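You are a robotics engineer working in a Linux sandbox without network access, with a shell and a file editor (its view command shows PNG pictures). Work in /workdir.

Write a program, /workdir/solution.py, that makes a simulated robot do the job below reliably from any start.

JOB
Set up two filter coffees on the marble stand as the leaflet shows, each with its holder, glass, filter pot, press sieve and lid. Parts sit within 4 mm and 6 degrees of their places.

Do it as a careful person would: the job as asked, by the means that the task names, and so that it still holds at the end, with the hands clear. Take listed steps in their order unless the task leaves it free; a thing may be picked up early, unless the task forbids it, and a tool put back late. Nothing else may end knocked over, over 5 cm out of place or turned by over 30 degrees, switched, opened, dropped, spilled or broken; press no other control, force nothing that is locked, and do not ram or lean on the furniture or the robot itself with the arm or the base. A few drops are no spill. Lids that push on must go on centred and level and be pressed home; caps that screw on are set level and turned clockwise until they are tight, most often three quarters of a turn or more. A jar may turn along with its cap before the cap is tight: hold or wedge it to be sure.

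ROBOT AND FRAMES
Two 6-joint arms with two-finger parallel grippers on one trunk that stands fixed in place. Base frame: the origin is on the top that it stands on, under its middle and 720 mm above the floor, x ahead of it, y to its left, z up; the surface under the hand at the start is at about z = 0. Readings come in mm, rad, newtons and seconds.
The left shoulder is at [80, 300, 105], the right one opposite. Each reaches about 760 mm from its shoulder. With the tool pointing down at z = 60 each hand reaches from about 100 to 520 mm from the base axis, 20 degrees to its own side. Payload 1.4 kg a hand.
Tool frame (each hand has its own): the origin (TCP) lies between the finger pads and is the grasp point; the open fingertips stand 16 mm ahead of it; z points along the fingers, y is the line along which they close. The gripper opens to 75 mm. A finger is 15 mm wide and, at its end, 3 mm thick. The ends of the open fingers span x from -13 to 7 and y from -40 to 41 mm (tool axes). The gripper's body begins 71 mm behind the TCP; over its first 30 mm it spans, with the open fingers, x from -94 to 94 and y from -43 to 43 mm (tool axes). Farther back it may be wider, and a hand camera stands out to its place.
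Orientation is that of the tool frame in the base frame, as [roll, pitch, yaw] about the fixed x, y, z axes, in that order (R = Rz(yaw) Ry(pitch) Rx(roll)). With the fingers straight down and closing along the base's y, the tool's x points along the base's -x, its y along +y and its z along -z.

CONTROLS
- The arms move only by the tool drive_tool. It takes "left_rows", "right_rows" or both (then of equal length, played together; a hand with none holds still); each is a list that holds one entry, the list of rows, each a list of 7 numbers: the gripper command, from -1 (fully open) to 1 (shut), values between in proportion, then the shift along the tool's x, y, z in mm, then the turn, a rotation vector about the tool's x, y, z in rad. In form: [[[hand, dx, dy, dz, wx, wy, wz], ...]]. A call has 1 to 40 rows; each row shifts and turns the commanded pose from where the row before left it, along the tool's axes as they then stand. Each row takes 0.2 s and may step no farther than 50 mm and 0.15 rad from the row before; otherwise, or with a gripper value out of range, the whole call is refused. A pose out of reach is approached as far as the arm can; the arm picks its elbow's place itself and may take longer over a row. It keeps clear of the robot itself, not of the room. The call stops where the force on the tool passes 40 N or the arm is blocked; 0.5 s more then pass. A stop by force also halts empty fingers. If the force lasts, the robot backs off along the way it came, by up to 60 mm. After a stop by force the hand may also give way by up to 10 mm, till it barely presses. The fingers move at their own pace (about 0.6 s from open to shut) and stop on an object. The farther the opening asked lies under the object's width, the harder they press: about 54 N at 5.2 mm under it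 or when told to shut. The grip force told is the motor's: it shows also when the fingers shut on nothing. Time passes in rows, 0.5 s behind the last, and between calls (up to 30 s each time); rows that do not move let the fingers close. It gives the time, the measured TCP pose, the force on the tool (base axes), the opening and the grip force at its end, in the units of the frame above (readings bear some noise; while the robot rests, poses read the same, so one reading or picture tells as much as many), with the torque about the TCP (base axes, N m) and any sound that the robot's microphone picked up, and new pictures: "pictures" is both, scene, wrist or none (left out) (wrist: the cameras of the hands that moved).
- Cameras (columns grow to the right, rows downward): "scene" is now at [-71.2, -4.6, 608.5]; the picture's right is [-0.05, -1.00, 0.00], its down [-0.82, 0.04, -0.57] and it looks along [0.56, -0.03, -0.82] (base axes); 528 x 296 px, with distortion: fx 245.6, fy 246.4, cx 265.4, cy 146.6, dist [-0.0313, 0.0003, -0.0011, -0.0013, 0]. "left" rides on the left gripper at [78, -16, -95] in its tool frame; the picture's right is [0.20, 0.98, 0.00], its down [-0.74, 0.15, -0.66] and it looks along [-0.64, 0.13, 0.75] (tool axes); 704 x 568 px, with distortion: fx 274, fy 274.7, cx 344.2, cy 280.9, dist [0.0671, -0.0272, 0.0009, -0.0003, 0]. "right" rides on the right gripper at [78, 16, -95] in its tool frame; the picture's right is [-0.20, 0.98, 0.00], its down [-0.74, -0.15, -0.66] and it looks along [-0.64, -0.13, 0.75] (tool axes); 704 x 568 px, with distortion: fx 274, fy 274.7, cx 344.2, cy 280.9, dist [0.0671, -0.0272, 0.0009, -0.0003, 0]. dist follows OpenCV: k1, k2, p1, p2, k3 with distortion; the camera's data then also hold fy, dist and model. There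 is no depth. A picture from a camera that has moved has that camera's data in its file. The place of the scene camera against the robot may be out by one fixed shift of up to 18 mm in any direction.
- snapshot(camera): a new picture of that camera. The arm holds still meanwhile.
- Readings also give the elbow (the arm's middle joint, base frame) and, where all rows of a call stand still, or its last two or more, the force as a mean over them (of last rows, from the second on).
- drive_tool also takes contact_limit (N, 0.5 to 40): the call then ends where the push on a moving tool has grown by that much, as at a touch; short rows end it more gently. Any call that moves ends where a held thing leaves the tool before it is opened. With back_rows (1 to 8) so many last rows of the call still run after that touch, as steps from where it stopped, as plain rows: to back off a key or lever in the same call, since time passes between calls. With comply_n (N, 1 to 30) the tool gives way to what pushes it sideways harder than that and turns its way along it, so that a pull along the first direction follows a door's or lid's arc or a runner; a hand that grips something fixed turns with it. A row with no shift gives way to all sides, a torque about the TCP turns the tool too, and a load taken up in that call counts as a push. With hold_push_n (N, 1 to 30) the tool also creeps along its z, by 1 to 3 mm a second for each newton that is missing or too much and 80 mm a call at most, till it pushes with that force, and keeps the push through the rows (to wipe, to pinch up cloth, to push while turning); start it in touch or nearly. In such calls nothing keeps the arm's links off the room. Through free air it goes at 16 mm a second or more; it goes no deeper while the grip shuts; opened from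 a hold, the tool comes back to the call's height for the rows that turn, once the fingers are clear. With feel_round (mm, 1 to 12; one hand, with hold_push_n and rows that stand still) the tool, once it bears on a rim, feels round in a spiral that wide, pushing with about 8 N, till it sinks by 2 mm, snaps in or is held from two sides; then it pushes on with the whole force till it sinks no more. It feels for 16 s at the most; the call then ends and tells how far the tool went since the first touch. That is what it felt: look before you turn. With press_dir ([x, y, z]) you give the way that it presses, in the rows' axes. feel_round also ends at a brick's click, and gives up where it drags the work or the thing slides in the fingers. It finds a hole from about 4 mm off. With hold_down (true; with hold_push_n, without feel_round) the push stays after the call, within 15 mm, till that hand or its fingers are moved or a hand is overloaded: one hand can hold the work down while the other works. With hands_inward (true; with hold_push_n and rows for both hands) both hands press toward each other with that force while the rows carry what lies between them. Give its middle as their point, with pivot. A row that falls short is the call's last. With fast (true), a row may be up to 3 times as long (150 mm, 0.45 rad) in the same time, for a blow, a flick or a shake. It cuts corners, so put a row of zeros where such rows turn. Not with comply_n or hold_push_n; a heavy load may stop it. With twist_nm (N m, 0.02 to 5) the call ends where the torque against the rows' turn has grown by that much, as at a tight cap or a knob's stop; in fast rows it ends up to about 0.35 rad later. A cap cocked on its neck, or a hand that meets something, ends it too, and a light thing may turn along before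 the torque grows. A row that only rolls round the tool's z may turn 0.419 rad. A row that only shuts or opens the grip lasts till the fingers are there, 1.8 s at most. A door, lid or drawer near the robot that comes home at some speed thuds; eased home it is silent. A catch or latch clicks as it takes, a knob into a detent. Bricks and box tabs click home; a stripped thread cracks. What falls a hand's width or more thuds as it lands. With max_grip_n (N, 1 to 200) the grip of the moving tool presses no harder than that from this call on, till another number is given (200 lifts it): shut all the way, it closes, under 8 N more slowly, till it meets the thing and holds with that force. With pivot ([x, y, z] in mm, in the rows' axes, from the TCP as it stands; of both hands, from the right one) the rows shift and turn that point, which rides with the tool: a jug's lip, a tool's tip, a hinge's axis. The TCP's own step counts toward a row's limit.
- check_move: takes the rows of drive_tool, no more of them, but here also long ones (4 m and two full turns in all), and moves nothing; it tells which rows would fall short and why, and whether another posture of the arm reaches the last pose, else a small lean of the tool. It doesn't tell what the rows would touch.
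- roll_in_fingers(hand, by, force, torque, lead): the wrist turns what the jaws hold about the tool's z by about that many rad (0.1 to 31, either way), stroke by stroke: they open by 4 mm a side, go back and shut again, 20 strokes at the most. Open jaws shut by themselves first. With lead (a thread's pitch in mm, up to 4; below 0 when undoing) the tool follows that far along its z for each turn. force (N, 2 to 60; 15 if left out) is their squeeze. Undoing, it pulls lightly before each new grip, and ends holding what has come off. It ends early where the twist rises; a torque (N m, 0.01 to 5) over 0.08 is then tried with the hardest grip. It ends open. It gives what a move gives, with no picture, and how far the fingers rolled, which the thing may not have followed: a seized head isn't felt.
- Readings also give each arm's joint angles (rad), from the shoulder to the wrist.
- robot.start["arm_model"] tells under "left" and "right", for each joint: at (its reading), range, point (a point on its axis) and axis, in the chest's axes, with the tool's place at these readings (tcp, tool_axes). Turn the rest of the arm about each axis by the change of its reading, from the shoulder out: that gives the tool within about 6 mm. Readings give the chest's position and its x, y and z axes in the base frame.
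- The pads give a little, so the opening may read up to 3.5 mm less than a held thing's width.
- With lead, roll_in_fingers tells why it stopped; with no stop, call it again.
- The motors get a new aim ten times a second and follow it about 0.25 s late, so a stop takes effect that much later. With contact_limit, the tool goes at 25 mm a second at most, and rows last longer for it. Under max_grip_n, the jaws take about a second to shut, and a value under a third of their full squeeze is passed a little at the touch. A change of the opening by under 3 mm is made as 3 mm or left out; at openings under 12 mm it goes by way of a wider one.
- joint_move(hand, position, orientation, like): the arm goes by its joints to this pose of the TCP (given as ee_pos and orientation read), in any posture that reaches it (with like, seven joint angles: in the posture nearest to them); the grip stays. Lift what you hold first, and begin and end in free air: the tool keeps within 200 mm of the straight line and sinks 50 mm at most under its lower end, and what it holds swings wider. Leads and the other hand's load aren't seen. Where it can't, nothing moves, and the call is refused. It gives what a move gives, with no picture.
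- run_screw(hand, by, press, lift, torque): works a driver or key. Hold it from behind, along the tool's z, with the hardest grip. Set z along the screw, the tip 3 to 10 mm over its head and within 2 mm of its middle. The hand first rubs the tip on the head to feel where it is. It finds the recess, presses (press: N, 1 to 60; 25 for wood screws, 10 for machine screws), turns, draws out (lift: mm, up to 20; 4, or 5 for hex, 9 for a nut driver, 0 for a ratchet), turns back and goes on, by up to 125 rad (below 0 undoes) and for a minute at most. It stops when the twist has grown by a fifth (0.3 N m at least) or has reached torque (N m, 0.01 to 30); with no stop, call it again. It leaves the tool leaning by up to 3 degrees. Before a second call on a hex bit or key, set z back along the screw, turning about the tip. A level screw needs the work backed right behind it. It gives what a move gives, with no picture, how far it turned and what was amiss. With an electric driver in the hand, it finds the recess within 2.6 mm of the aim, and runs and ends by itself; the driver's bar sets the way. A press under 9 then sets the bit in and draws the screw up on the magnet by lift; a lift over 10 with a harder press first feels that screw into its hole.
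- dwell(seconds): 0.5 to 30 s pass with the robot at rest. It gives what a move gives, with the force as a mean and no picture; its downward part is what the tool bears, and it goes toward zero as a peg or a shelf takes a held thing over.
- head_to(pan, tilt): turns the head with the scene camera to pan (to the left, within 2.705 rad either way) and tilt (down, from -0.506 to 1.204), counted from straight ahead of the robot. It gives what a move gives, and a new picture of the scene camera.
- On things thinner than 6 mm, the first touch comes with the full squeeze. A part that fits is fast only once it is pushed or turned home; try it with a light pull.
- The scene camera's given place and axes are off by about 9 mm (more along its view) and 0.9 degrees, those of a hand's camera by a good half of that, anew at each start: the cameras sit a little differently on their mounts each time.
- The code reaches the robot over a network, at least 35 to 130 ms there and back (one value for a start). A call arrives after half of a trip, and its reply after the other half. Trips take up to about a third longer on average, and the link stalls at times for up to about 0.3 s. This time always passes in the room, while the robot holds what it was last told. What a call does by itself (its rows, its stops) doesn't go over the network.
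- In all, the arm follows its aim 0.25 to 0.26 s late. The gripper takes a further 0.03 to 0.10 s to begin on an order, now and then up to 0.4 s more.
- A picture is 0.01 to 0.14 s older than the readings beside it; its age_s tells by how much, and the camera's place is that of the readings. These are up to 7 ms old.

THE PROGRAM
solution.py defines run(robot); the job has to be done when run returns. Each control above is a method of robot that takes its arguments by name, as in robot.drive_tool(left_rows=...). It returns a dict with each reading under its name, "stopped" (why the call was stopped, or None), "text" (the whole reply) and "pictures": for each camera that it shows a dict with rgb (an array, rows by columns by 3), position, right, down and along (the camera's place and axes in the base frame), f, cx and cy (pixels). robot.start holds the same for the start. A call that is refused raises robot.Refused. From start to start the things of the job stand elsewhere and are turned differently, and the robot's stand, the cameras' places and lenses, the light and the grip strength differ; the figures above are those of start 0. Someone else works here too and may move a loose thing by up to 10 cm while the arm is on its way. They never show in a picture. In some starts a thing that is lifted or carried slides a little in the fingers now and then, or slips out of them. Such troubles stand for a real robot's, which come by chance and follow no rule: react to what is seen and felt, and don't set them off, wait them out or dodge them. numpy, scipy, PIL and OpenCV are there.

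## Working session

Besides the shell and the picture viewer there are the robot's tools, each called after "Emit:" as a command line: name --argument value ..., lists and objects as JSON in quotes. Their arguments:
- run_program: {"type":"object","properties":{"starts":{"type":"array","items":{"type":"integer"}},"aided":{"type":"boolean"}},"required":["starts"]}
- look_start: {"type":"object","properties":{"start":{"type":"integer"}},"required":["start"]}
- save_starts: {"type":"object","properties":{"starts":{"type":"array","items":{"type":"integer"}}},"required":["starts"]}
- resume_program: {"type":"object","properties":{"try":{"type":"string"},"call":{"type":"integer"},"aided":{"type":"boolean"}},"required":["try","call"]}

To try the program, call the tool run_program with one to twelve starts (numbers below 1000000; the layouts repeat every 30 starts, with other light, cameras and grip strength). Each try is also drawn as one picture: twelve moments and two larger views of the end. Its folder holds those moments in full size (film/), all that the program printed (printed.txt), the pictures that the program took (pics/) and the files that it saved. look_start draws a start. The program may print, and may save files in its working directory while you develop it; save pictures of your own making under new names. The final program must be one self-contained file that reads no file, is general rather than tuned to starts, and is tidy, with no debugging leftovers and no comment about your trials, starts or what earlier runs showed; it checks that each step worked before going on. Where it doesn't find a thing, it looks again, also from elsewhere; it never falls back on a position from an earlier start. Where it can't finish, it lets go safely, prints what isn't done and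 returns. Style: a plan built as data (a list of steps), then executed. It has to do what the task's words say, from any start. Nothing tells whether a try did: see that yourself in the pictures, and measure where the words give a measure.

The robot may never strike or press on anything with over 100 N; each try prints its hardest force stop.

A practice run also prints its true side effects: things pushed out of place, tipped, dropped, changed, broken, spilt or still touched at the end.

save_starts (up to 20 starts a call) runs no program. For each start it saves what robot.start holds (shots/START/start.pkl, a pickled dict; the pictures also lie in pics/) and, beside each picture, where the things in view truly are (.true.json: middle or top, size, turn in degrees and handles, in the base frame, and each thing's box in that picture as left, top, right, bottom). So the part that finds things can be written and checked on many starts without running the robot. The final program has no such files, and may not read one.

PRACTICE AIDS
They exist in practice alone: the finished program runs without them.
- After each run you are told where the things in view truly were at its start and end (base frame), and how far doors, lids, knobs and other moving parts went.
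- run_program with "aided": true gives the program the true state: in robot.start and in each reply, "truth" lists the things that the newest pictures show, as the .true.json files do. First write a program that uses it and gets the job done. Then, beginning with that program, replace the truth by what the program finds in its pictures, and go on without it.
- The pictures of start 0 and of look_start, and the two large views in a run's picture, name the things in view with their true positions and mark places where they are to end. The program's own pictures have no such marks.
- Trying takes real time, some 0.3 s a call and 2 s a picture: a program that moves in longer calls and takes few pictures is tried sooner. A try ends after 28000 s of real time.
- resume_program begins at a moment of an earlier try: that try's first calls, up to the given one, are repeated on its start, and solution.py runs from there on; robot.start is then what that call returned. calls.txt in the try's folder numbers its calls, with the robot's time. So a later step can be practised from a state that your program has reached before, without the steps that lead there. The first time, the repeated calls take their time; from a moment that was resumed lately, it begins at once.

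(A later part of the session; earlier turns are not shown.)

```bash
cd /workdir && cat src/h_find.py src/i_plan.py
```

```text
# ---------------------------------------------------------------- finding things

AREA = ((80, 640), (-660, 660))
LEAFLET_LEAN = 63 * DEG
VIEW_PLAY = 0.2 * DEG


def area_grid(pitch, area=AREA):
    return np.stack(np.meshgrid(*(np.arange(*ends, pitch) for ends in area), indexing="ij"), -1).astype(float)


def ground_gradients(views, height, tone, pitch):
    """The gradient (x, y, 2) of a mix of the tones over a level plane, averaged over the views."""
    grid = area_grid(pitch)
    points = np.concatenate([grid, np.full(grid.shape[:2] + (1,), height)], -1)
    total, weights = 0.0, 0.1
    for view in views:
        distance = np.linalg.norm(points - view.pose[:3, 3], axis=-1)
        seen = distance < 600
        seen[seen] = view.shows(points[seen])
        weight = ndimage.binary_erosion(seen, iterations=3) * np.minimum(1, (330 / distance) ** 3)
        mix = sample(cv2.GaussianBlur(view.tones @ np.float32(tone), (0, 0), 1.0), view.project(points))
        gradient = np.stack(np.gradient(cv2.GaussianBlur(mix, (0, 0), 0.8)), -1)
        gradient /= np.sqrt(1 + dot(gradient, gradient)[..., None] / 0.15 ** 2)
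        total, weights = total + weight[..., None] * gradient, weights + weight
    return (total / weights[..., None]).astype(np.float32)


def find_outlines(views, slab, yaws, count=1, taken=(), corners=None, pitch=4.0):
    """Poses of a slab's level outline, clear of things already taken, inside which its tone rises most."""
    gradients, grid = ground_gradients(views, slab.height, slab.tone, pitch), area_grid(pitch)
    corners = corners or slab.corners(0)[[0, 1, 2, 3, 0]]
    room = thing_gap(taken, np.concatenate([grid, np.broadcast_to((5, 0), grid.shape)], -1)[..., None, :])
    gradients[room < 8] = 0
    sides = [spaced(a, b, pitch / 2) for a, b in zip(corners, corners[1:])]
    points, inward = np.vstack([s[0] for s in sides]), np.cross(UP, np.vstack([s[1] for s in sides]))
    distances = np.linalg.norm(points, axis=1)
    half, fits, poses = int(distances.max() / pitch) + 2, [], []
    for yaw in yaws:
        kernel = np.zeros((2 * half + 1, 2 * half + 1, 2), np.float32)
        cells = np.round(points @ spin(2, yaw).T / pitch).astype(int) + half
        np.add.at(kernel, (cells[:, 0], cells[:, 1]), (inward @ spin(2, yaw).T)[:, :2])
        fits.append(sum(cv2.filter2D(gradients[..., axis], -1, kernel[..., axis], borderType=cv2.BORDER_CONSTANT)
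                        for axis in (0, 1)))
    fits = np.array(fits) * (room > 0.7 * distances.min())
    for _ in range(count):
        k, i, j = np.unravel_index(fits.argmax(), fits.shape)
        poses.append(frame(spin(2, yaws[k]), [*grid[i, j], 0]))
        fits[:, np.linalg.norm(grid - grid[i, j], axis=-1) < 1.9 * distances.min()] = 0
    return poses


def find_slabs(views):
    """The leaflet, the stand and the two boards: all paler or darker than the table, and less warm."""
    half = LEAFLET.size[1] / 2
    foot, = find_outlines(views, LEAFLET, np.arange(-30, 31) * DEG, corners=[(0, half, 0), (0, -half, 0)])
    slabs = [Thing(LEAFLET, foot @ frame(spin(1, -LEAFLET_LEAN)) @ frame(origin=(LEAFLET.size[0] / 2, 0, 0)))]
    for shape, count in ((STAND, 1), (BOARD, 2)):
        poses = find_outlines(views, shape, np.arange(0, 180, 2) * DEG, count, slabs)
        slabs += [Thing(shape, pose) for pose in sorted(poses, key=lambda pose: -pose[1, 3])]
    return slabs


@lru_cache(None)
def templates(shape, count=48):
    """Points and directions of a part's edges as seen from its x side, for each 10 degrees off its axis."""
    out = []
    for angle in (np.arange(18) + 0.5) * 10 * DEG:
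        eye = 280 * spin(1, angle)[:, 2] + shape.height / 2 * UP
        points, along, weight = replace(shape, wire=()).edges(eye, 1.5)
        weight = weight * ~hides_own(shape, eye, points)
        chosen = np.searchsorted(np.cumsum(weight), (np.arange(count) + 0.5) / count * weight.sum())
        out.append(np.vstack([points[chosen] - shape.height / 2 * UP, along[chosen]]).T.astype(np.float32))
    return out


def rough_scores(shape, middles, axes, views):
    """How well a part with each of these middles and axes agrees with the views."""
    total, weights = np.zeros(len(middles)), np.full(len(middles), 0.6)
    for view in views:
        towards = view.pose[:3, 3] - middles
        distance = np.linalg.norm(towards, axis=1)
        near = np.flatnonzero(distance < 520)
        near = near[view.shows(middles[near], 20)]
        bins = (np.arccos(np.clip(dot(unit(towards[near]), axes[near]), -0.999, 1)) / (10 * DEG)).astype(int)
        height, width = view.rgb.shape[:2]
        for k in np.unique(bins):
            for own in np.array_split(near[bins == k], 1 + np.sum(bins == k) // 3000):
                side = unit(np.cross(axes[own], towards[own]))
                turned = view.pose[:3, :3].T @ np.stack([np.cross(side, axes[own]), side, axes[own]], -1)
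                local = (turned.astype(np.float32).reshape(-1, 3) @ templates(shape)[k]).reshape(len(own), 3, 2, -1)
                points = local[:, :, 0] - (towards[own] @ view.pose[:3, :3]).astype(np.float32)[..., None]
                flat = points[:, :2] / points[:, 2:]
                way = local[:, :2, 1] - flat * local[:, 2:, 1]
                direction = (np.arctan2(way[:, 1], way[:, 0]) * (8 / np.pi) + 8.5).astype(np.int32) & 7
                r2 = flat[:, 0] ** 2 + flat[:, 1] ** 2
                gain = 1 + r2 * (float(view.dist[0]) + r2 * float(view.dist[1]))
                column, row = ((flat[:, i] * gain * float(view.focal[i]) + float(view.centre[i] + 0.5))
                               .clip(0, size - 1).astype(np.int32) for i, size in enumerate((width, height)))
                weight = np.minimum(1, (300 / distance[own]) ** 3)
                total[own] += weight * view.edge_maps.take((direction * height + row) * width + column).mean(1) / 127
                weights[own] += weight
    return total / weights


@lru_cache(None)
def rests(shape):
    """(tilt of the axis, height of the middle) for each way that a part can lie on a plane, upright first."""
    section = np.array([(side * r, z - shape.height / 2) for r, z in shape.solid for side in (-1, 1)])
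    hull, out = ConvexHull(section), []
    for (a, b), (nr, nz, offset) in zip(section[hull.simplices], hull.equations):
        if nr > -1e-6 and (a @ (nz, -nr)) * (b @ (nz, -nr)) < 0:
            out.append((np.arctan2(abs(nr), -nz), -offset))
    return sorted(out)


def settled(thing, grounds, within=1):
    """A part laid exactly as it would rest on one of some level grounds, if it nearly does; and its leeway."""
    axis = thing.pose[:3, 2]
    off, tilt, height = min((max(abs(thing.tilt - tilt) / (4.5 * DEG), abs(thing.middle[2] - ground - height) / 3.5),
                             tilt, ground + height) for tilt, height in rests(thing.shape) for ground in grounds)
    if off > within:
        return thing, LEANING
    wanted = np.cos(tilt) * UP + np.sin(tilt) * unit(axis * (1, 1, 0))
    origin = np.array([*thing.middle[:2], height]) - wanted * thing.shape.height / 2
    return Thing(thing.shape, frame(swing(axis, wanted) @ thing.pose[:3, :3], origin), thing.score), RESTING


def resting_places(shape, spots, slabs, tilt, height):
    """Middles and axes of a part that rests over these spots, on or against the slabs, in this way."""
    spots = np.column_stack([spots, np.zeros(len(spots))])
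    ground, edge, outward = np.zeros(len(spots)), np.full(len(spots), 999.0), np.zeros(spots.shape)
    for slab in slabs:
        local = carry(inverse(slab.pose), spots)[:, :2]
        beyond = np.abs(local) - np.array(slab.shape.size[:2]) / 2
        away = np.where(beyond.max(1, keepdims=True) > 0, beyond.clip(0), beyond == beyond.max(1, keepdims=True))
        nearer = beyond.max(1) < edge
        edge[nearer], outward[nearer] = beyond.max(1)[nearer], (unit(away * np.sign(local)) @ slab.pose[:3, :2].T)[nearer]
        ground[beyond.max(1) < 3] = slab.shape.height
    level = spots + (ground + height)[:, None] * UP
    if 0.1 < tilt < 3:
        axes = spin(2, np.arange(0, 360, 15) * DEG) @ spin(1, tilt)[:, 2]
        return np.repeat(level, len(axes), 0), np.tile(axes, (len(level), 1))
    middles, axes = [level], [np.tile(UP, (len(level), 1))]
    rim = (edge > -12) & (edge < shape.radius + 8)
    for lean in np.array([5, 11, 17, 23]) * DEG:
        middles.append(spots[rim] + (0.9 * shape.radius * np.sin(lean) + height * np.cos(lean)) * UP)
        axes.append(np.cos(lean) * UP + np.sin(lean) * outward[rim])
    return np.vstack(middles), np.vstack(axes) * np.cos(tilt)


def near_views(views, point, count=7):
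    """The nearest views that show a point."""
    showing = [view for view in views if view.shows(point[None], 10)[0]]
    return sorted(showing, key=lambda view: np.linalg.norm(view.pose[:3, 3] - point))[:count]


def bare(thing):
    """A part without its handle and slots."""
    return Thing(replace(thing.shape, wire=()), thing.pose) if thing.shape.wire else thing


def with_handle(shape, pose, views, others):
    """The pose of a part turned about its axis till the slots, and then the handle, fit the views."""
    def evidence(turned, beyond):
        seen = [(view, visible_edges(view, shape, turned, others, 3)) for view in views]
        seen = [(view, [values[edges[0][:, 0] > beyond] for values in edges]) for view, edges in seen]
        terms = [edge_terms(view, turned, edges, 1)[2:] for view, edges in seen if len(edges[0])]
        return sum(found - 0.35 * total for found, total in terms)

    pose = max(pose @ frame(spin(2, np.arange(-10, 10, 2) * DEG)), key=lambda turned: evidence(turned, -np.inf))
    poses = pose @ frame(spin(2, SLOT_ANGLES))
    return poses[np.argmax([evidence(turned, shape.radius + 2.5) for turned in poses] + 6 * (SLOT_ANGLES == 0))]


def search(shape, views, area, slabs, taken, ways, count):
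    """The likeliest places of a part in an area, beside things already taken, each fitted to the views."""
    places = []
    for tilt, height in ways:
        spots = area_grid(6 if 0.1 < tilt < 3 else 4, area).reshape(-1, 2)
        balls = np.column_stack([spots, np.broadcast_to((20, 0), spots.shape)])[:, None]
        places.append(resting_places(shape, spots[thing_gap(taken, balls) > 14], slabs, tilt, height))
    middles, axes = map(np.vstack, zip(*places))
    scores, found = np.zeros(len(middles)), []
    for first in range(0, len(middles), 30000):
        block = slice(first, first + 30000)
        scores[block] = rough_scores(shape, middles[block], axes[block], views)
    for _ in range(count * (len(scores) > 0)):
        best = scores.argmax()
        pose = frame(swing(UP, axes[best] + (1e-9, 0, 0)), middles[best] - axes[best] * shape.height / 2)
        fitted = refine(bare(Thing(shape, pose)), near_views(views, middles[best]), (2.5, 1.5, 1), UNKNOWN, taken)
        found.append(Thing(shape, fitted.pose, fitted.score))
        scores[np.linalg.norm(middles - middles[best], axis=1) < 22] = -1
    return found


def overlap(a, b):
    return np.linalg.norm((a.middle - b.middle)[:2]) < 0.8 * (a.shape.radius + b.shape.radius)


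def find_parts(views, wanted, area, slabs, taken, any_way=False, margin=0):
    """Parts of the wanted shapes, as many as are listed of each, that the views show in an area.

    The glasses come after the plainer parts, which might pass for them; what they hide comes last."""
    found = []

    def lacking(shape):
        return wanted.count(shape) > [thing.shape for thing in found].count(shape)

    for shapes, count in (((HOLDER, POT, SIEVE, LID), 6), ((GLASS,), 8), (PARTS, 20)):
        likely = [thing for shape in filter(lacking, shapes) for thing in
                  search(shape, views, area, slabs, [*taken, *found],
                         rests(shape)[:None if any_way else 1 + shape.clear], count)]
        for thing in sorted(likely, key=lambda thing: -thing.score):
            plain = thing.score > thing.shape.plain + margin
            if plain and lacking(thing.shape) and not any(overlap(thing, other) for other in found):
                found.append(thing)
    for thing in found:
        if thing.shape.wire:
            near, others = near_views(views, thing.middle), [*taken, *(t for t in found if t is not thing)]
            thing.pose = with_handle(thing.shape, thing.pose, near, others)
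            thing.pose = refine(thing, near, (1.3, 1), LEANING, others).pose
    return found


def track(thing, views, give, others):
    """A part fitted anew, within a few times its leeway from its last pose; a handle may be anywhere round it."""
    draws = np.random.default_rng(0).normal(size=(20000, 6)) * np.linspace(0.7, 2.5, 20000)[:, None]
    steps = draws @ give.T
    poses = frame(turn(steps[:, 3:]) @ thing.pose[:3, :3], thing.pose[:3, 3] + steps[:, :3])
    middles = carry(poses, thing.shape.height / 2 * UP[None])[:, 0]
    scores = rough_scores(thing.shape, middles, poses[:, :3, 2], views) - 0.001 * dot(draws, draws)
    starts = [thing.pose]
    for _ in range(2):
        best = scores.argmax()
        starts.append(frame(swing(thing.pose[:3, 2], poses[best, :3, 2]) @ thing.pose[:3, :3], poses[best, :3, 3]))
        scores[np.linalg.norm(middles - middles[best], axis=1) < 3] = -1
    fits = [refine(bare(thing), views, (3, 2, 1.3, 1), give, others, start) for start in starts]
    best = max(fits, key=lambda fit: fit.score - 0.002 * np.sum(np.linalg.solve(give, strain(fit.pose, thing.pose)) ** 2))
    if not thing.shape.wire:
        return best
    turned = inverse(best.pose) @ with_handle(thing.shape, best.pose, views, others)
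    return refine(Thing(thing.shape, thing.pose @ turned), views, (1.5, 1), give, others, best.pose @ turned)


def register(view, point, things, others, reach=10):
    """Turns a view by the few pixels that lay the edges of some things near a point on the picture's."""
    seen = [(thing.pose, visible_edges(view, thing.shape, thing.pose, [t for t in others if t is not thing]))
            for thing in things]
    world = np.vstack([carry(pose, edges[0]) for pose, edges in seen] + [point])
    along = np.vstack([edges[1] @ pose[:3, :3].T for pose, edges in seen] + [UP])
    weight = np.concatenate([edges[2] for _, edges in seen] + [[0]]) / (1 + dot(world - point, world - point) / 90 ** 2)
    pixels, normals = edge_normals(view, world, along)
    gain = np.stack([(view.project(world + 0.1 * axis) - pixels) * 10 for axis in np.eye(3)], -1)
    slopes = view.arm.camera_slopes(view.arm.true_joints(view.motors))[:, :6]
    flow = -gain @ (slopes[:3] + np.cross(slopes[3:].T, (world - view.pose[:3, 3])[:, None]).swapaxes(1, 2))
    shifts = area_grid(1, [(-reach, reach + 1)] * 2).reshape(-1, 2)
    plays = shifts @ np.linalg.pinv(flow[-1]).T
    moved = (pixels[..., None] + flow @ plays.T + 0.5).clip(0, np.array(view.rgb.shape[1::-1])[:, None] - 1).astype(int)
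    direction = (np.arctan2(-normals[:, 0], normals[:, 1]) * (8 / np.pi) + 8.5).astype(int) & 7
    fit = weight @ view.edge_maps[direction[:, None], moved[:, 1], moved[:, 0]] / (127 * weight.sum() + 1e3)
    view.play = view.play + plays[np.argmax(fit - 0.0004 * dot(shifts, shifts))]
    view.update()


def measure(part, give, bases, views, others):
    """A part fitted anew against the stand and the parts under it, which are fitted anew with it."""
    if bases:
        for view in views:
            register(view, part.middle, bases, [part, *others])
        align(views, (2, 1.5), bases, [STACKED] * len(bases), play=VIEW_PLAY, others=[part])
    part = track(part, views, give, others)
    align(views, (2, 1.5, 1.2, 1, 1, 1), [part, *bases], [give] + [STACKED] * len(bases), play=VIEW_PLAY,
          others=[thing for thing in others if thing not in bases])
    return part


# ---------------------------------------------------------------- choosing grasps and viewpoints

@dataclass(frozen=True)
class Handling:
    """How a part is held, and where it belongs."""
    grip_height: float      # the place on its axis that the pads take
    grip_depth: float       # how far ahead of the TCP that place lies
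    width: float            # its width there
    opening: float          # the fingers' opening before and after
    base: object            # the shape it goes on
    seat: float             # its height over the base's origin when home
    insertion: float        # how far it goes down from the base's rim
    play: float             # how far it is put off the base's middle, to be nearer its place
    near_enough: float      # the share of the allowed misfit that is left without another try


HANDLING = {HOLDER: Handling(30, 0, 58, OPEN, STAND, SOCKET_FLOOR, STAND.height - SOCKET_FLOOR, 0, 0.65),
            GLASS: Handling(60, 0, 56, OPEN, HOLDER, 4, 32, 0.5, 0.7),
            POT: Handling(42, 0, 57, OPEN, GLASS, 72, 8, 1, 0.6),
            SIEVE: Handling(27.5, 8, 13, 28, POT, 22, 36, 0.5, 0.78),
            LID: Handling(26, 8, 15, 44, POT, 51, 7, 0.6, 0.78)}
LEANS = np.arange(-180, 180, 10) * DEG
HEADINGS = np.arange(0, 360, 10) * DEG
BACK_OFF = 70.0
HOVER = 22.0


def backed(pose, distance):
    return shifted(pose, -distance * pose[..., :3, 2])


@lru_cache(None)
def grasps(shape):
    """Tool poses (lean, heading) in a part's frame, and how good a hold each gives."""
    handling = HANDLING[shape]
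    poses = backed(frame(tool_axes(HEADINGS, LEANS[:, None]), handling.grip_height * UP), handling.grip_depth)
    worth = np.tile(1 - 0.2 * np.abs(LEANS[:, None] - 10 * DEG), (1, len(HEADINGS)))
    if shape.wire:
        worth *= np.interp(np.abs(np.sin(HEADINGS)), (0, 0.55, 0.8, 0.81), (1, 0.95, 0.6, 0))
    return poses, worth


def gripped(shape, pose):
    """A part at a pose in the tool frame, as the closing pads centre it and turn it square to them."""
    point = carry(pose, HANDLING[shape].grip_height * UP[None])[0] * (1, 0, 1)
    axes = swing(pose[:3, 2], unit(pose[:3, 2] * (1, 0, 1))) @ pose[:3, :3]
    return Thing(shape, frame(axes, point - HANDLING[shape].grip_height * axes[:, 2]))


def leeway_in_hand(part, tool):
    """A held part may slide along the pads and turn about the line between them, but hardly otherwise."""
    axis = part.pose[:3, 2]
    side = unit(np.cross(tool[:3, 1], axis))
    axes = np.column_stack([side, np.cross(axis, side), axis])
    return leeway((2.5, 1.5, 2.5), (1, 5, 4), axes, -HANDLING[part.shape].grip_height * axis)


def tool_for(arm, goal):
    """The tool pose nearest to the present one that puts the held part at a goal."""
    if not arm.load.shape.wire:
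        held = arm.pose @ arm.load.pose
        goal = frame(swing(held[:3, 2], goal[:3, 2]) @ held[:3, :3], goal[:3, 3])
    return goal @ inverse(arm.load.pose)


def ease(arm, tools, part, things, rise, grace=0):
    """0 to 1: how freely a hand comes to tool poses at a part, and rises from there with it.

    A grace (mm, and hundredths of a rad) lowers the demands, for a way that has been begun."""
    opening = HANDLING[part.shape].opening
    stages = np.stack([tools, backed(tools, 0.5 * BACK_OFF), backed(tools, BACK_OFF), shifted(tools, rise * UP)], -3)
    q, spare = arm.solve(stages)
    value = np.interp(spare.min(-1) + grace / 100, (0.02, 0.06, 0.15, 0.4), (0, 0.4, 0.85, 1))
    fit = value > 0
    near = [thing for thing in things if thing_gap([thing], np.array([[*part.middle, 0]])) < 330]
    space = Space(arm, near, arm_balls(arm.other, posture(arm.other, *PARKED)), opening)
    value[fit] *= np.interp(space.room(q[fit]).min(-1) + grace, (1, 3, 8, 20), (0, 0.5, 0.9, 1))
    value[fit] *= thing_gap([part], placed_balls(tools[fit], hand_balls(arm, opening))) + grace > 0.5
    return value


def best_grasp(shape, here, there):
    """The worth and the (arm, lean, heading) of the best grasp that is easy at both ends of a move."""
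    if not shape.wire:
        there = there.max(-1, keepdims=True)
    worth = grasps(shape)[1] * np.minimum(here, there) * (0.9 + 0.1 * np.maximum(here, there))
    return worth.max(), np.unravel_index(worth.argmax(), worth.shape)


def stopover_poses(part, things, arms, rng, count):
    """Poses, clear of everything, in which a part could be set down at about so many spots."""
    spots = area_grid(20, ((140, 500), (-560, 560))).reshape(-1, 2)
    balls = np.column_stack([spots, np.broadcast_to((5, 0), spots.shape)])[:, None]
    boards = [thing for thing in things if thing.shape is BOARD]
    edge = thing_gap(boards, balls)
    inner = np.max([(np.array(BOARD.size[:2]) / 2 - np.abs(carry(inverse(board.pose), balls[:, 0, :3])[:, :2])).min(1)
                    for board in boards], 0)
    room = thing_gap([thing for thing in things if thing.shape is not BOARD], balls + (0, 0, 15, 0))
    reach = np.min([np.linalg.norm(spots - arm.base[:2], axis=1) for arm in arms], 0)
    ways = rests(part.shape)
    ways = ways[:1] + [way for way in ways[1:-1][-1:] if part.tilt > 0.6 and part.shape is not SIEVE and part.shape is not LID]
    poses = []
    for tilt, height in ways:
        needed = np.hypot(part.shape.radius, part.shape.height / 2 * np.sin(tilt)) + 12 * bool(part.shape.wire)
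        worth = np.minimum(room, 100) - 0.15 * np.abs(reach - 300) - 0.05 * np.linalg.norm(spots - part.middle[:2], axis=1)
        worth[(room < needed + 18) | (np.maximum(edge, inner) < needed + 5)] = -np.inf
        for _ in range(count if tilt or part.shape.wire else 2 * count):
            best = worth.argmax()
            if np.isfinite(worth[best]):
                middle = np.array([*spots[best], height + BOARD.height * (inner[best] > 0)])
                yaws = rng.uniform(0, 1) + np.arange(0, 360, 45) * DEG if tilt or part.shape.wire else [0]
                poses += [frame(spin(2, yaw) @ spin(1, tilt), middle) @ frame(origin=-part.shape.height / 2 * UP)
                          for yaw in yaws]
            worth[np.linalg.norm(spots - spots[best], axis=1) < 70] = -np.inf
    return poses


def plan_move(part, goal, things, arms, shunned):
    """The first move of the best way to bring a part to its goal, or just aside: arm, grasp and where to put it.

    Where no grasp suits both ends, the way leads over one or two stopovers. Grasps near the
    shunned (arm, tool pose) pairs count for less."""
    shape, tools = part.shape, grasps(part.shape)[0]

    def eases(pose, rise):
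        return np.array([ease(arm, pose @ tools, Thing(shape, pose), things, rise) for arm in arms])

    here = eases(part.pose, 25)
    there = np.ones_like(here) if goal is None else eases(goal, HANDLING[shape].insertion + HOVER)
    for arm, tool in shunned:
        alike = np.einsum("ij,...ij->...", tool[:3, :3], (part.pose @ tools)[..., :3, :3]) > 2.8
        here[arms.index(arm)] *= np.where(alike, 0.5, 0.9)
    worth, grasp = best_grasp(shape, here, there * (goal is not None))
    ways = [(worth, grasp, goal)]
    if worth < 0.35:
        poses = stopover_poses(part, things, arms, np.random.default_rng(len(shunned)), 6)
        stops = [eases(pose, 25) for pose in poses]
        last = [best_grasp(shape, stop, there)[0] for stop in stops]
        for pose, stop, direct in zip(poses, stops, last):
            worth, grasp = best_grasp(shape, here, stop)
            onward = direct if direct > 0.5 or not worth else max(
                0.6 * min(best_grasp(shape, stop, further)[0], final) for further, final in zip(stops, last))
            ways.append((0.6 * min(worth, max(direct, onward)) + 0.01 * worth * onward, grasp, pose))
    worth, (k, lean, heading), pose = max(ways, key=lambda way: way[0])
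    say(f'   plan {worth:.2f} {arms[k].hand} lean {LEANS[lean]/DEG:.0f} tilt {part.tilt/DEG:.0f}', 'direct' if pose is goal else f'stopover {pose[:3,3]} {pose[:3,2]}')  #dev
    return (arms[k], tools[lean, heading], pose) if worth > 0 else None


def viewpoints(space, point, distances, across=None):
    """Postures, best first, from which an arm's camera sees a point, if possible square to a line of sight."""
    arm = space.arm
    axes = tool_axes(HEADINGS[:, None, None], np.arange(0, 70, 10)[:, None] * DEG, np.array([-40, 0, 40]) * DEG)
    sight = unit([-0.33, 0.08 * arm.side, 0.94])
    tools = np.concatenate([frame(axes, point - axes @ (arm.mount[:3, 3] + distance * sight)).reshape(-1, 4, 4)
                            for distance in distances])
    q, spare = arm.solve(tools)
    q, spare, eyes = q[spare > 0.08], spare[spare > 0.08], (tools @ arm.mount)[spare > 0.08, :3, 3]
    ways, distance = unit(eyes - point), np.linalg.norm(eyes - point, axis=1)
    line = point + ways[:, None] * np.linspace(60, distance, 10).T[..., None]
    line = np.concatenate([line, np.full(line.shape[:2] + (1,), 12.0)], -1)
    clear = thing_gap(space.things, line)
    if space.other is not None:
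        clear = np.minimum(clear, ball_gap(line, space.other))
    worth = np.minimum(spare, 0.3) + clear.clip(-25, 8) / 20 - distance / 250
    if across is not None:
        worth -= 1.5 * (ways @ unit(across)) ** 2 + np.abs(ways[:, 2] - 0.5)
    room = space.room(q)
    return q[room > 14][np.argsort(-(worth + np.minimum(room, 30) / 60)[room > 14])]
```

```bash
cd /workdir && head -c 29000 src/j_job.py
```

```text
# ---------------------------------------------------------------- the job

# Tool poses of the left hand: x, y, z (mm), heading, lean, roll (degrees). The right hand mirrors them.
SURVEY = [(120, 590, 170, 50, 20, 70), (230, 510, 160, 5, 15, 60), (320, 480, 140, -40, 40, 5),
          (420, 580, 150, -20, 30, 0), (380, 500, 170, -20, 50, 15), (360, 530, 160, 100, 20, -40),
          (410, 410, 180, 85, 45, -20), (380, 310, 190, 40, 15, -75), (370, 240, 150, 60, 40, -20),
          (190, 290, 210, -10, 45, 70), (120, 70, 160, -85, 55, -50), (240, 110, 150, -90, 50, 5),
          (350, 130, 160, -70, 5, 70)]
ACROSS = [(385, 50, 155, -25, 20, 15), (370, -110, 165, -70, 40, -25), (360, -230, 175, -45, 55, 10),
          (300, -100, 165, -20, 45, 30)]
SEARCH_SPOTS = list(itertools.product((210, 430), range(-500, 501, 250)))
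LOOSE_THINGS = Thing(Slab("loose things", (520, 1500, 95)), frame(origin=(390, 0, 0)))
LEAFLET_RANGE = Thing(Slab("leaflet's range", (200, 900, 300)), frame(origin=(600, 0, 0)))
MIDDLE_WALL = Thing(Slab("between the arms", (2000, 40, 900)), np.eye(4))
OVER_SEAT = Slab("over a seat", (110, 110, 95))
ARM_FOOT = Slab("arm's foot", (130, 130, 100))


@dataclass(frozen=True)
class Step:
    """One part of one coffee, put in its place."""
    shape: Round
    coffee: int

    def __str__(self):
        return f"the {HANDS[self.coffee]} coffee's {self.shape.name}"

    @property
    def below(self):
        """The steps whose parts carry this one, lowest first."""
        base = Step(HANDLING[self.shape].base, self.coffee)
        return [] if base.shape is STAND else [*base.below, base]


PLAN = [Step(shape, coffee) for shape in (HOLDER, GLASS, POT, SIEVE, LID) for coffee in (0, 1)]
ATTEMPTS = 24
ALLOWED_SHIFT, ALLOWED_TURN = 4.0, 6 * DEG
STILL_GOOD = 0.92       # the share of these that passes where another try isn't worth it
PRESS = 9.0             # how far (mm) the command leads a part that is pressed down
TOUCH = 2.0             # the same for a part that is as deep as it should be


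class Job:
    """What is known of the table, and the skills that carry out the steps."""

    def __init__(self, robot):
        self.rig = Rig(robot)
        self.arms = self.rig.arms
        self.slabs = []                             # leaflet, stand, left and right board
        self.parts = {}                             # step -> where its part was last seen
        self.lost = set(PLAN)                       # steps whose part has to be looked for
        self.done = set()
        self.tries = dict.fromkeys(PLAN, 0)
        self.shunned = {step: [] for step in PLAN}  # grasps that led to trouble

    @property
    def stand(self):
        return self.slabs[1]

    def things(self, *but):
        """All that stands on the table, but the parts of these steps and those in a hand."""
        away = {*but, *self.lost, *(arm.step for arm in self.arms if arm.load)}
        return self.slabs + [part for step, part in self.parts.items() if step not in away]

    def place(self, step):
        """The pose that the leaflet gives a part on the stand."""
        x = STAND.sockets[step.coffee]
        height = sum(HANDLING[each.shape].seat for each in (*step.below, step))
        return self.stand.pose @ frame(spin(2, np.pi * (x < 0)), (x, 0, height))

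    def seat(self, step):
        """That pose, moved along with the part under it as far as it has to be."""
        if not step.below:
            return self.place(step)
        aside = (self.parts[step.below[-1]].pose - self.place(step.below[-1]))[:3, 3] * (1, 1, 0)
        return shifted(self.place(step), aside - unit(aside) * min(HANDLING[step.shape].play, np.linalg.norm(aside)))

    def misfit(self, step):
        """How far a part is from its place, as a share of what is allowed."""
        part, place = self.parts[step], Thing(step.shape, self.place(step))
        turned = gap(part.pose, place.pose)[1] if step.shape.wire else part.tilt
        return max(np.linalg.norm(part.middle - place.middle) / ALLOWED_SHIFT, turned / ALLOWED_TURN)

    def is_seated(self, step):
        return np.linalg.norm((self.parts[step].pose - self.place(step))[:3, 3]) < 20

    def lose(self, step):
        """Notes that a part has to be looked for, and so have those that it carried."""
        gone = {step} | {each for each in self.done if step in each.below}
        self.lost |= gone
        self.done -= gone

    # ------------------------------------------------------------ getting about

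    def space(self, arm, extra=(), sweep=()):
        """The room for an arm, while the other one stays put or goes through some postures."""
        return Space(arm, [*self.things(), *extra], arm_balls(arm.other, [arm.other.q, *sweep]), arm.opening, arm.load)

    def travel(self, arm, goals, extra=(), look=False):
        """Takes an arm to the first of some postures that it finds a free way to."""
        space = self.space(arm, extra)
        for goal in goals:
            for level in ([False] if not arm.load else [True] if arm.load.shape is POT else [True, False]):
                legs = space.route(arm.q, goal, level)
                if legs:
                    arm.bias = np.zeros(6)
                    views = self.rig.drive({arm: legs}, 25 if arm.load else 35, look)
                    self.rig.check_free(arm)
                    return views
        raise Trouble(f"the {arm.hand} arm finds no free way")

    def park(self, arm, extra=()):
        goal = posture(arm, *PARKED)
        if joint_travel(arm.q, goal) > 25 and not arm.load:
            self.travel(arm, [goal], extra)

    def draw_off(self, arm, direction, least):
        """Moves a hand straight on in a direction, by at least so far if it can, until it is clear of things."""
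        distances = np.arange(5, 90, 5)
        q, spare = arm.solve(shifted(arm.pose, np.outer(distances, direction)))
        worth = np.minimum(self.space(arm).room(q), TRAVEL_ROOM) + np.minimum(distances, least)
        worth[np.minimum.accumulate(spare) < 0.01] = -np.inf
        if np.isfinite(worth.max()):
            self.rig.slide(arm, arm.chain(q[worth.argmax()])[0], 10)

    # ------------------------------------------------------------ looking

    def survey(self):
        """Calibrates arms and cameras on the room, and finds the stand and the parts."""
        for arm in self.arms:
            arm.adjust(ARM_USUAL)
        self.rig.drive({arm: [arm.q - np.outer((0, 0.15), np.eye(6)[1])] for arm in self.arms})
        views = []
        for pose in SURVEY:
            moves = {arm: Space(arm, [LOOSE_THINGS, LEAFLET_RANGE, MIDDLE_WALL]).route(arm.q, posture(arm, *pose))
                     for arm in self.arms}
            if any(moves.values()):
                views += self.rig.drive({arm: legs for arm, legs in moves.items() if legs}, look=True)
        unknown = [LOOSE_THINGS, LEAFLET_RANGE]
        for arm in self.arms:
            self.park(arm.other, unknown)
            for pose in ACROSS:
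                with suppress(Trouble):
                    views += self.travel(arm, [posture(arm, *pose)], unknown, look=True)
        self.park(self.arms[-1], unknown)
        pairs = calibrate(views, self.arms)
        self.slabs = find_slabs(views)
        align(views, np.geomspace(5, 0.9, 14), self.slabs[1:], [LYING_FLAT] * 3, pairs, self.arms)
        say('slabs', *[f'{s.score:.2f}' for s in self.slabs[1:]], 'matches', sum(len(p[2]) for p in pairs))  #dev
        self.face_stand()
        self.seek(views, AREA)
        case('survey', None, views, self)  #dev

    def face_stand(self):
        """Gives each coffee the socket on its own side."""
        ends = carry(self.stand.pose, np.outer(STAND.sockets, (1, 0, 0)))
        reach = [[np.linalg.norm((end - arm.base)[:2]) for end in ends] for arm in self.arms]
        if max(reach[0][0], reach[1][1]) > max(reach[0][1], reach[1][0]):
            self.stand.pose = self.stand.pose @ frame(spin(2, np.pi))

    def seek(self, views, area, any_way=False, margin=0):
        """Finds lost parts in an area and gives them to the steps, the left ones to the left coffee."""
        taken = [thing for thing in self.things() if thing.shape is not BOARD]
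        taken += [Thing(ARM_FOOT, frame(origin=arm.base * (1, 1, 0))) for arm in self.arms] + [Thing(POLE, np.eye(4))]
        found = find_parts(views, [step.shape for step in self.lost], area, self.slabs[1:], taken, any_way, margin)
        for part in sorted(found, key=lambda part: -abs(part.middle[1] - self.stand.middle[1])):
            side = int(part.middle[1] < self.stand.middle[1])
            step = min((step for step in self.lost if step.shape is part.shape), key=lambda step: step.coffee != side)
            self.parts[step] = part
            self.lost.remove(step)
            say(f'found {step} {part.score:.2f} {part.middle} tilt {part.tilt/DEG:.0f}')  #dev

    def look_around(self, point, danger=(), count=6):
        """Views of the surroundings of a point from several sides, taken by the empty hands."""
        views, danger = [], [LOOSE_THINGS, *danger, *(self.parts[step] for step in self.lost & set(self.parts))]
        for arm in sorted(self.arms, key=lambda arm: np.linalg.norm(point - arm.base)):
            with suppress(Trouble):
                self.park(arm.other, danger)
            options = [] if arm.load else viewpoints(self.space(arm, danger), point, (260, 320, 400))
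            for _ in range(count - 2):
                if len(options) and len(views) < count:
                    with suppress(Trouble):
                        views += self.travel(arm, options[:4], danger, look=True)
                    eyes = (arm.chain(options)[0] @ arm.mount)[:, :3, 3]
                    options = options[np.linalg.norm(eyes - (arm.pose @ arm.mount)[:3, 3], axis=1) > 130]
        return views

    def locate(self, step):
        """Looks for a part in its seat if it was last seen there, then round that place, then all over the table."""
        last, seat = [self.parts[step].middle[:2]] if step in self.parts else [], self.place(step)
        if last and np.linalg.norm(last[0] - seat[:2, 3]) < 60 and self.done >= set(step.below):
            views = self.look_around(seat[:3, 3] + step.shape.height * UP, [Thing(OVER_SEAT, seat)], 4)
            part = track(Thing(step.shape, seat), views, ASKEW, self.things())
            say(f'   in seat? {part.score:.2f} {strain(part.pose,seat)*SC}')  #dev
            if part.score > step.shape.plain + 0.05:
                self.parts[step] = part
                self.lost.remove(step)
                return self.inspect(step, views)
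        hint = last[0] if last else self.slabs[2 + step.coffee].middle[:2]
        spots, views = [tuple(hint), *sorted(SEARCH_SPOTS, key=lambda spot: np.linalg.norm(spot - hint))], {}
        for margin, (x, y) in itertools.product((0.08, 0), spots):
            if (x, y) not in views:
                views[x, y] = self.look_around(np.array([x, y, 30]))
            self.seek(views[x, y], ((x - 160, x + 160), (y - 160, y + 160)), True, margin)
            case('locate', step, views[x, y], self)  #dev
            if step not in self.lost:
                return None
        raise Trouble(f"{step} is not to be found")

    def locate_stand(self):
        """Finds the stand anew, with what is on it."""
        before = self.stand.pose
        views = self.look_around(self.stand.middle)
        yaws = np.arctan2(before[1, 0], before[0, 0]) + np.arange(-90, 90, 2) * DEG
        pose, = find_outlines(views, STAND, yaws, 1, self.slabs[:1])
        stand = refine(Thing(STAND, pose), views, (5, 3, 2, 1), LYING_FLAT, self.things()[2:])
        say(f'   stand {stand.score:.2f} {strain(stand.pose,before)*SC}')  #dev
        if stand.score > STAND.plain:
            self.stand.pose = stand.pose
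            self.ride_along(before, ())

    def ride_along(self, before, but):
        """Moves the parts on the stand, but some, as the stand has moved."""
        for step in self.done:
            if step not in but:
                self.parts[step].pose = self.stand.pose @ inverse(before) @ self.parts[step].pose

    def sight(self, step, views):
        """Fits a resting part anew in some views; one that they don't show counts as lost."""
        part, give = settled(self.parts[step], (0, BOARD.height, self.place(step)[2, 3]))
        part = track(part, views, give, self.things(step))
        say(f'   sight {step.shape.name} {part.score:.2f} moved {part.middle-self.parts[step].middle} tilt {part.tilt/DEG:.1f}')  #dev
        if part.score < part.shape.plain - 0.1 * (np.linalg.norm(part.middle - self.parts[step].middle) < 4):
            case('unseen', step, views, self)  #dev
            self.lose(step)
            raise Trouble(f"{step} is not where it was")
        self.parts[step] = part
        case('sight', step, views, self)  #dev
        return part

    def measure_on_stand(self, step, part, give, views):
        """A part measured against the stand and the parts that are to carry it, if these are still there."""
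        before, bases = self.stand.pose, [self.stand] + [self.parts[each] for each in step.below]
        poses = [b.pose for b in (part, *bases)]  #dev
        part = measure(part, give, bases, views, self.things(step))
        say('   fit', *[f'| {b.shape.name} {b.score:.2f} {np.round(strain(b.pose,p)[:3],1)}' for b,p in zip((part,*bases),poses)])  #dev
        self.ride_along(before, (*step.below, step))
        if self.stand.score < STAND.plain:
            self.locate_stand()
            raise Trouble("the stand is not where it was")
        if bases[-1].score < bases[-1].shape.plain - 0.05:
            self.lose(step.below[-1])
            raise Trouble(f"{step.below[-1]} is not where it was")
        return part

    def inspect(self, step, views, limit=None):
        """Counts a step as done if the views show its part in its place, and undoes those under it that aren't."""
        self.done.discard(step)
        part = self.measure_on_stand(step, self.parts[step], LEANING * 1.5, views)
        if part.score < part.shape.plain:
            case('unseen', step, views, self)  #dev
            self.lose(step)
            raise Trouble(f"{step} is not to be seen in its seat")
        self.parts[step] = part
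        say(f'   placed {self.misfit(step):.2f} {strain(part.pose,self.place(step))*SC} below {[round(float(self.misfit(s)),2) for s in step.below]}')  #dev
        case('placed', step, views, self)  #dev
        if step.shape in (SIEVE, LID) and self.misfit(step.below[-1]) > STILL_GOOD + 0.08 * (step.shape is LID):
            self.done.discard(step.below[-1])
        if self.misfit(step) > (limit or (HANDLING[step.shape].near_enough if self.tries[step] < 6 else STILL_GOOD)):
            raise Trouble(f"{step} is not exactly in its place")
        self.parts[step] = settled(part, [self.place(step)[2, 3]], 1.5)[0]
        self.done.add(step)

    # ------------------------------------------------------------ taking

    def take(self, step, arm, grasp):
        """Comes to a part, looking twice on the way, grips it and lifts it clear."""
        handling = HANDLING[step.shape]

        def aim(views):
            before, part = self.parts[step], self.sight(step, views)
            if (gap(part.pose, before.pose)[1] > 0.5
                    or not ease(arm, (part.pose @ grasp)[None], part, self.things(step), 25, 2)[0]):
                raise Trouble(f"{step} can't be taken this way")
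            return part.pose @ grasp

        self.park(arm.other)
        self.rig.grip(arm, handling.opening)
        tool = aim(self.travel(arm, [arm.solve(backed(self.parts[step].pose @ grasp, BACK_OFF))[0]], look=True))
        tool = aim(self.rig.slide(arm, backed(tool, 0.5 * BACK_OFF), look=True))
        self.rig.steer(arm, backed(tool, 0.4 * BACK_OFF))
        self.rig.slide(arm, backed(tool, 4), 10)
        self.rig.settle(arm, tool, 1.3, 3)
        self.rig.grip(arm, 0)
        say(f'   gripped {arm.opening} {self.rig.reply[arm.hand+"_gripper_force"]} miss {strain(tool,arm.pose)[:3]}')  #dev
        if abs(arm.opening - handling.width) > 4:
            self.lose(step)
            raise Trouble(f"the fingers missed {step}")
        arm.load, arm.step = gripped(step.shape, inverse(arm.pose) @ self.parts[step].pose), step
        self.done.discard(step)
        self.draw_off(arm, UP, 20 + handling.insertion * self.is_seated(step))

    # ------------------------------------------------------------ putting

    def holds(self, arm, goal, rise):
        """Tool poses that put the held part at a goal, best first, and the ease of the best."""
        load = arm.load
        upright = goal[2, 2] > 0.99 and not load.shape.wire
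        spins = frame(spin(2, [0] if load.shape.wire else np.arange(0, 360, 5 if upright else 2) * DEG))
        tools = goal @ spins @ inverse(load.pose)
        worth = ease(arm, tools, Thing(load.shape, goal), self.things(), rise, 2)
        return tools[np.argsort(-worth)[:np.count_nonzero(worth)]], worth.max()

    def bring(self, arm, goal, insertion):
        """Carries the held part over a goal, and brings the other hand's camera to watch from the side."""
        tools, _ = self.holds(arm, goal, insertion + HOVER)
        self.park(arm.other)
        self.travel(arm, arm.solve(shifted(tools[::3][:4], (insertion + HOVER) * UP))[0])
        tool, point = tool_for(arm, goal), goal[:3, 3] + (insertion + 10) * UP
        sweep = arm.solve(np.array([shifted(tool, -PRESS * UP), backed(tool, 0.7 * BACK_OFF)]))[0]
        options = viewpoints(self.space(arm.other, sweep=sweep), point, (170, 200, 240, 300, 380),
                             (arm.pose @ arm.mount)[:3, 3] - point)
        with suppress(Trouble):
            self.travel(arm.other, options[:6])

    def gauge(self, arm, on_stand):
        """Measures in both hands' pictures how the part lies in the fingers."""
        views = self.rig.look(*self.arms)
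        thought = Thing(arm.load.shape, arm.pose @ arm.load.pose)
        for factor in (1, 2.5):
            give = factor * leeway_in_hand(thought, arm.pose)
            held = (self.measure_on_stand(arm.step, thought, give, views) if on_stand
                    else measure(thought, give, [], views, self.things()))
            say(f'   gauge {held.score:.2f} slid {strain(inverse(arm.pose)@held.pose,arm.load.pose)*SC}')  #dev
            if held.score > held.shape.plain + 0.1:
                break
        if held.score > held.shape.plain:
            arm.load = Thing(held.shape, inverse(arm.pose) @ held.pose)
        self.parts[arm.step] = held  #dev
        case('gauge', arm.step, views, self)  #dev

    def approach(self, arm, goal, height, within):
        """Steers the held part to a height over a goal; returns the tool pose for the goal."""
        tool = tool_for(arm, goal)
        if gap(arm.pose, tool)[1] > 0.3 or not ease(arm, tool[None], Thing(arm.load.shape, goal), self.things(), height, 3)[0]:
            raise Trouble(f"{arm.step} can't be put down as it is held")
        if gap(arm.pose, shifted(tool, height * UP))[0] > 8:
            self.rig.steer(arm, shifted(tool, (height + 7) * UP))
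        self.rig.settle(arm, shifted(tool, height * UP), within)
        return tool

    def lower(self, arm, tool, insertion, lightly=False):
        """Lowers the held part until it presses on something; tells how far above its goal it stays.

        Pressing makes the arm give way sideways, so a light touch will do where the part is home."""
        height, miss = insertion + 2.5, np.zeros(6)
        while miss[2] > -(TOUCH if lightly and height - miss[2] < 1 else PRESS) and height > -2 * PRESS:
            height -= 5 if 7 < height < insertion - 3 or (height < 0 and not lightly) else 2.5
            miss = self.rig.steer(arm, shifted(tool, height * UP), 0.5 * np.array([1, 1, 0, 0, 0, 0]) * (miss[2] > -4))
            say(f'      down {height} {miss*SC} F {self.rig.reply[arm.hand+"_ft_force"]}')  #dev
        height -= miss[2]
        if miss[2] < -4:
            self.rig.steer(arm, shifted(tool, (height - 1) * UP), np.zeros(6))
        say(f'   lowered to {height:.1f}')  #dev
        return height

    def release(self, arm):
        """Opens the fingers, at first only so far that the part can't roll off, and draws them back."""
        handling = HANDLING[arm.load.shape]
        self.parts[arm.step], arm.load = Thing(arm.load.shape, arm.pose @ arm.load.pose), None
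        if self.parts[arm.step].tilt > 0.5:
            self.rig.grip(arm, handling.width + 6)
            self.rig.relax(arm)
        self.rig.grip(arm, handling.opening)
        self.draw_off(arm, -arm.pose[:3, 2], 45)

    def put_aside(self, arm, goal):
        """Sets the held part down at a stopover."""
        step = arm.step
        self.bring(arm, goal, 0)
        self.gauge(arm, False)
        self.lower(arm, self.approach(arm, goal, 4, 2), 0)
        self.release(arm)
        self.parts[step] = Thing(step.shape, shifted(self.parts[step].pose, (goal - self.parts[step].pose)[2, 3] * UP))
        self.sight(step, self.rig.look(*self.arms))

    def put_home(self, arm):
        """Puts the held part into its seat, and checks that it sits in its place."""
        step, insertion = arm.step, HANDLING[arm.step.shape].insertion
        self.bring(arm, self.seat(step), insertion)
        for height, within in ((7, 1.5), (3, 0.7)):
            self.gauge(arm, True)
            tool = self.approach(arm, self.seat(step), insertion + height, within)
        if self.lower(arm, tool, insertion, lightly=True) > 4:
            raise Trouble(f"{step} did not go down into its seat")
        self.release(arm)
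        self.inspect(step, self.rig.look(*self.arms))

    def set_down(self, arm):
        """Gets rid of the held part at the stopover that is easiest as it is held."""
        held = Thing(arm.load.shape, arm.pose @ arm.load.pose)
        poses = stopover_poses(held, self.things(), self.arms, np.random.default_rng(self.tries[arm.step]), 25)
        worth = [self.holds(arm, pose, HOVER)[1] * (2 + pose[2, 2]) for pose in poses]
        if not any(worth):
            raise Trouble(f"there is nowhere to set {arm.step} down")
        self.put_aside(arm, poses[np.argmax(worth)])

    # ------------------------------------------------------------ carrying out the plan

    def work_on(self, step):
        """One move towards the end of a step."""
        for arm in self.arms:
            if arm.load:
                fits = arm.step == step and self.holds(arm, self.seat(step), HANDLING[step.shape].insertion + HOVER)[1]
                return self.put_home(arm) if fits and self.tries[step] % 4 else self.set_down(arm)
        if self.lost:
            return self.locate(min(self.lost, key=PLAN.index))
        in_the_way = [each for each in PLAN[PLAN.index(step) + 1:] if each.coffee == step.coffee and self.is_seated(each)]
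        return self.move(in_the_way[-1], None) if in_the_way else self.move(step, self.seat(step))

    def move(self, step, goal):
        """Takes a part to its seat or a stopover on the way there; without a goal, to a stopover."""
        way = plan_move(self.parts[step], goal, self.things(step), self.arms, self.shunned[step])
        if way is None:
            self.lose(step)
            raise Trouble(f"no hand can move {step}")
        arm, grasp, target = way
        self.shunned[step].append((arm, self.parts[step].pose @ grasp))
        self.take(step, arm, grasp)
        self.shunned[step].pop()
        return self.put_home(arm) if target is goal else self.put_aside(arm, target)

    def review(self):
        """A last look at both coffees; what has been disturbed since it was placed is no longer done."""
        views = self.look_around(self.stand.middle + 100 * UP, count=4)
        for step in PLAN[:2] + PLAN[-2:]:
            self.inspect(step, views, 1)

    def recover(self):
        """After trouble: notes a part that has left the fingers, and takes the hands out of tight spots."""
        for arm in self.arms:
            if arm.has_lost_load:
                self.parts[arm.step] = Thing(arm.load.shape, arm.pose @ arm.load.pose)
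                self.lose(arm.step)
                arm.load = None
        for arm in self.arms:
            with suppress(Trouble):
                if arm.load:
                    self.draw_off(arm, UP, 5)
                elif arm.wanted_opening == 0 or self.space(arm, [LOOSE_THINGS]).room(arm.q) < 0:
                    self.rig.grip(arm, max(arm.wanted_opening, min(arm.opening + 20, OPEN)))
                    self.draw_off(arm, -arm.pose[:3, 2], 40)

    def attempt(self, action, *arguments):
        """Tells whether an action went without trouble; if not, recovers from that."""
        try:
            action(*arguments)
        except Trouble as trouble:
            print(f"{str(trouble).capitalize()}.")
            say('!!', trouble)  #dev
            dump(self)  #dev
            self.recover()
            return False
        return True

    def carry_out(self, plan):
        """Works on the first step that isn't done, until all are or one has used up its attempts."""
        for _ in range(3):
            while step := next((step for step in plan if step not in self.done), None):
                if self.tries[step] == ATTEMPTS:
                    return
                self.tries[step] += 1
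                say(f'{step} try {self.tries[step]}')  #dev
                self.attempt(self.work_on, step)
            if self.attempt(self.review) and len(self.done) == len(plan):
                return

    def let_go(self, arm):
        """Lowers the held part where it is, until something carries it, and releases it."""
        held = Thing(arm.load.shape, arm.pose @ arm.load.pose)
        self.lower(arm, shifted(arm.pose, -held.pose[2, 3] * UP), held.pose[2, 3])
        self.release(arm)

    def stand_back(self):
        """Puts down what is still held and takes both hands away."""
        for arm in self.arms:
            for action in (self.set_down, self.set_down, self.let_go):
                if arm.load:
                    self.attempt(action, arm)
        for arm in self.arms:
            self.attempt(self.park, arm)


def run(robot):
    job = Job(robot)
    try:
        job.survey()
        job.carry_out(PLAN)
    except (Trouble, robot.Refused) as trouble:
        print(f"Giving up: {trouble}")
    job.stand_back()
    left = [str(step) for step in PLAN if step not in job.done]
    print(f"Not in place: {', '.join(left)}." if left else "Both filter coffees are set up.")
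```

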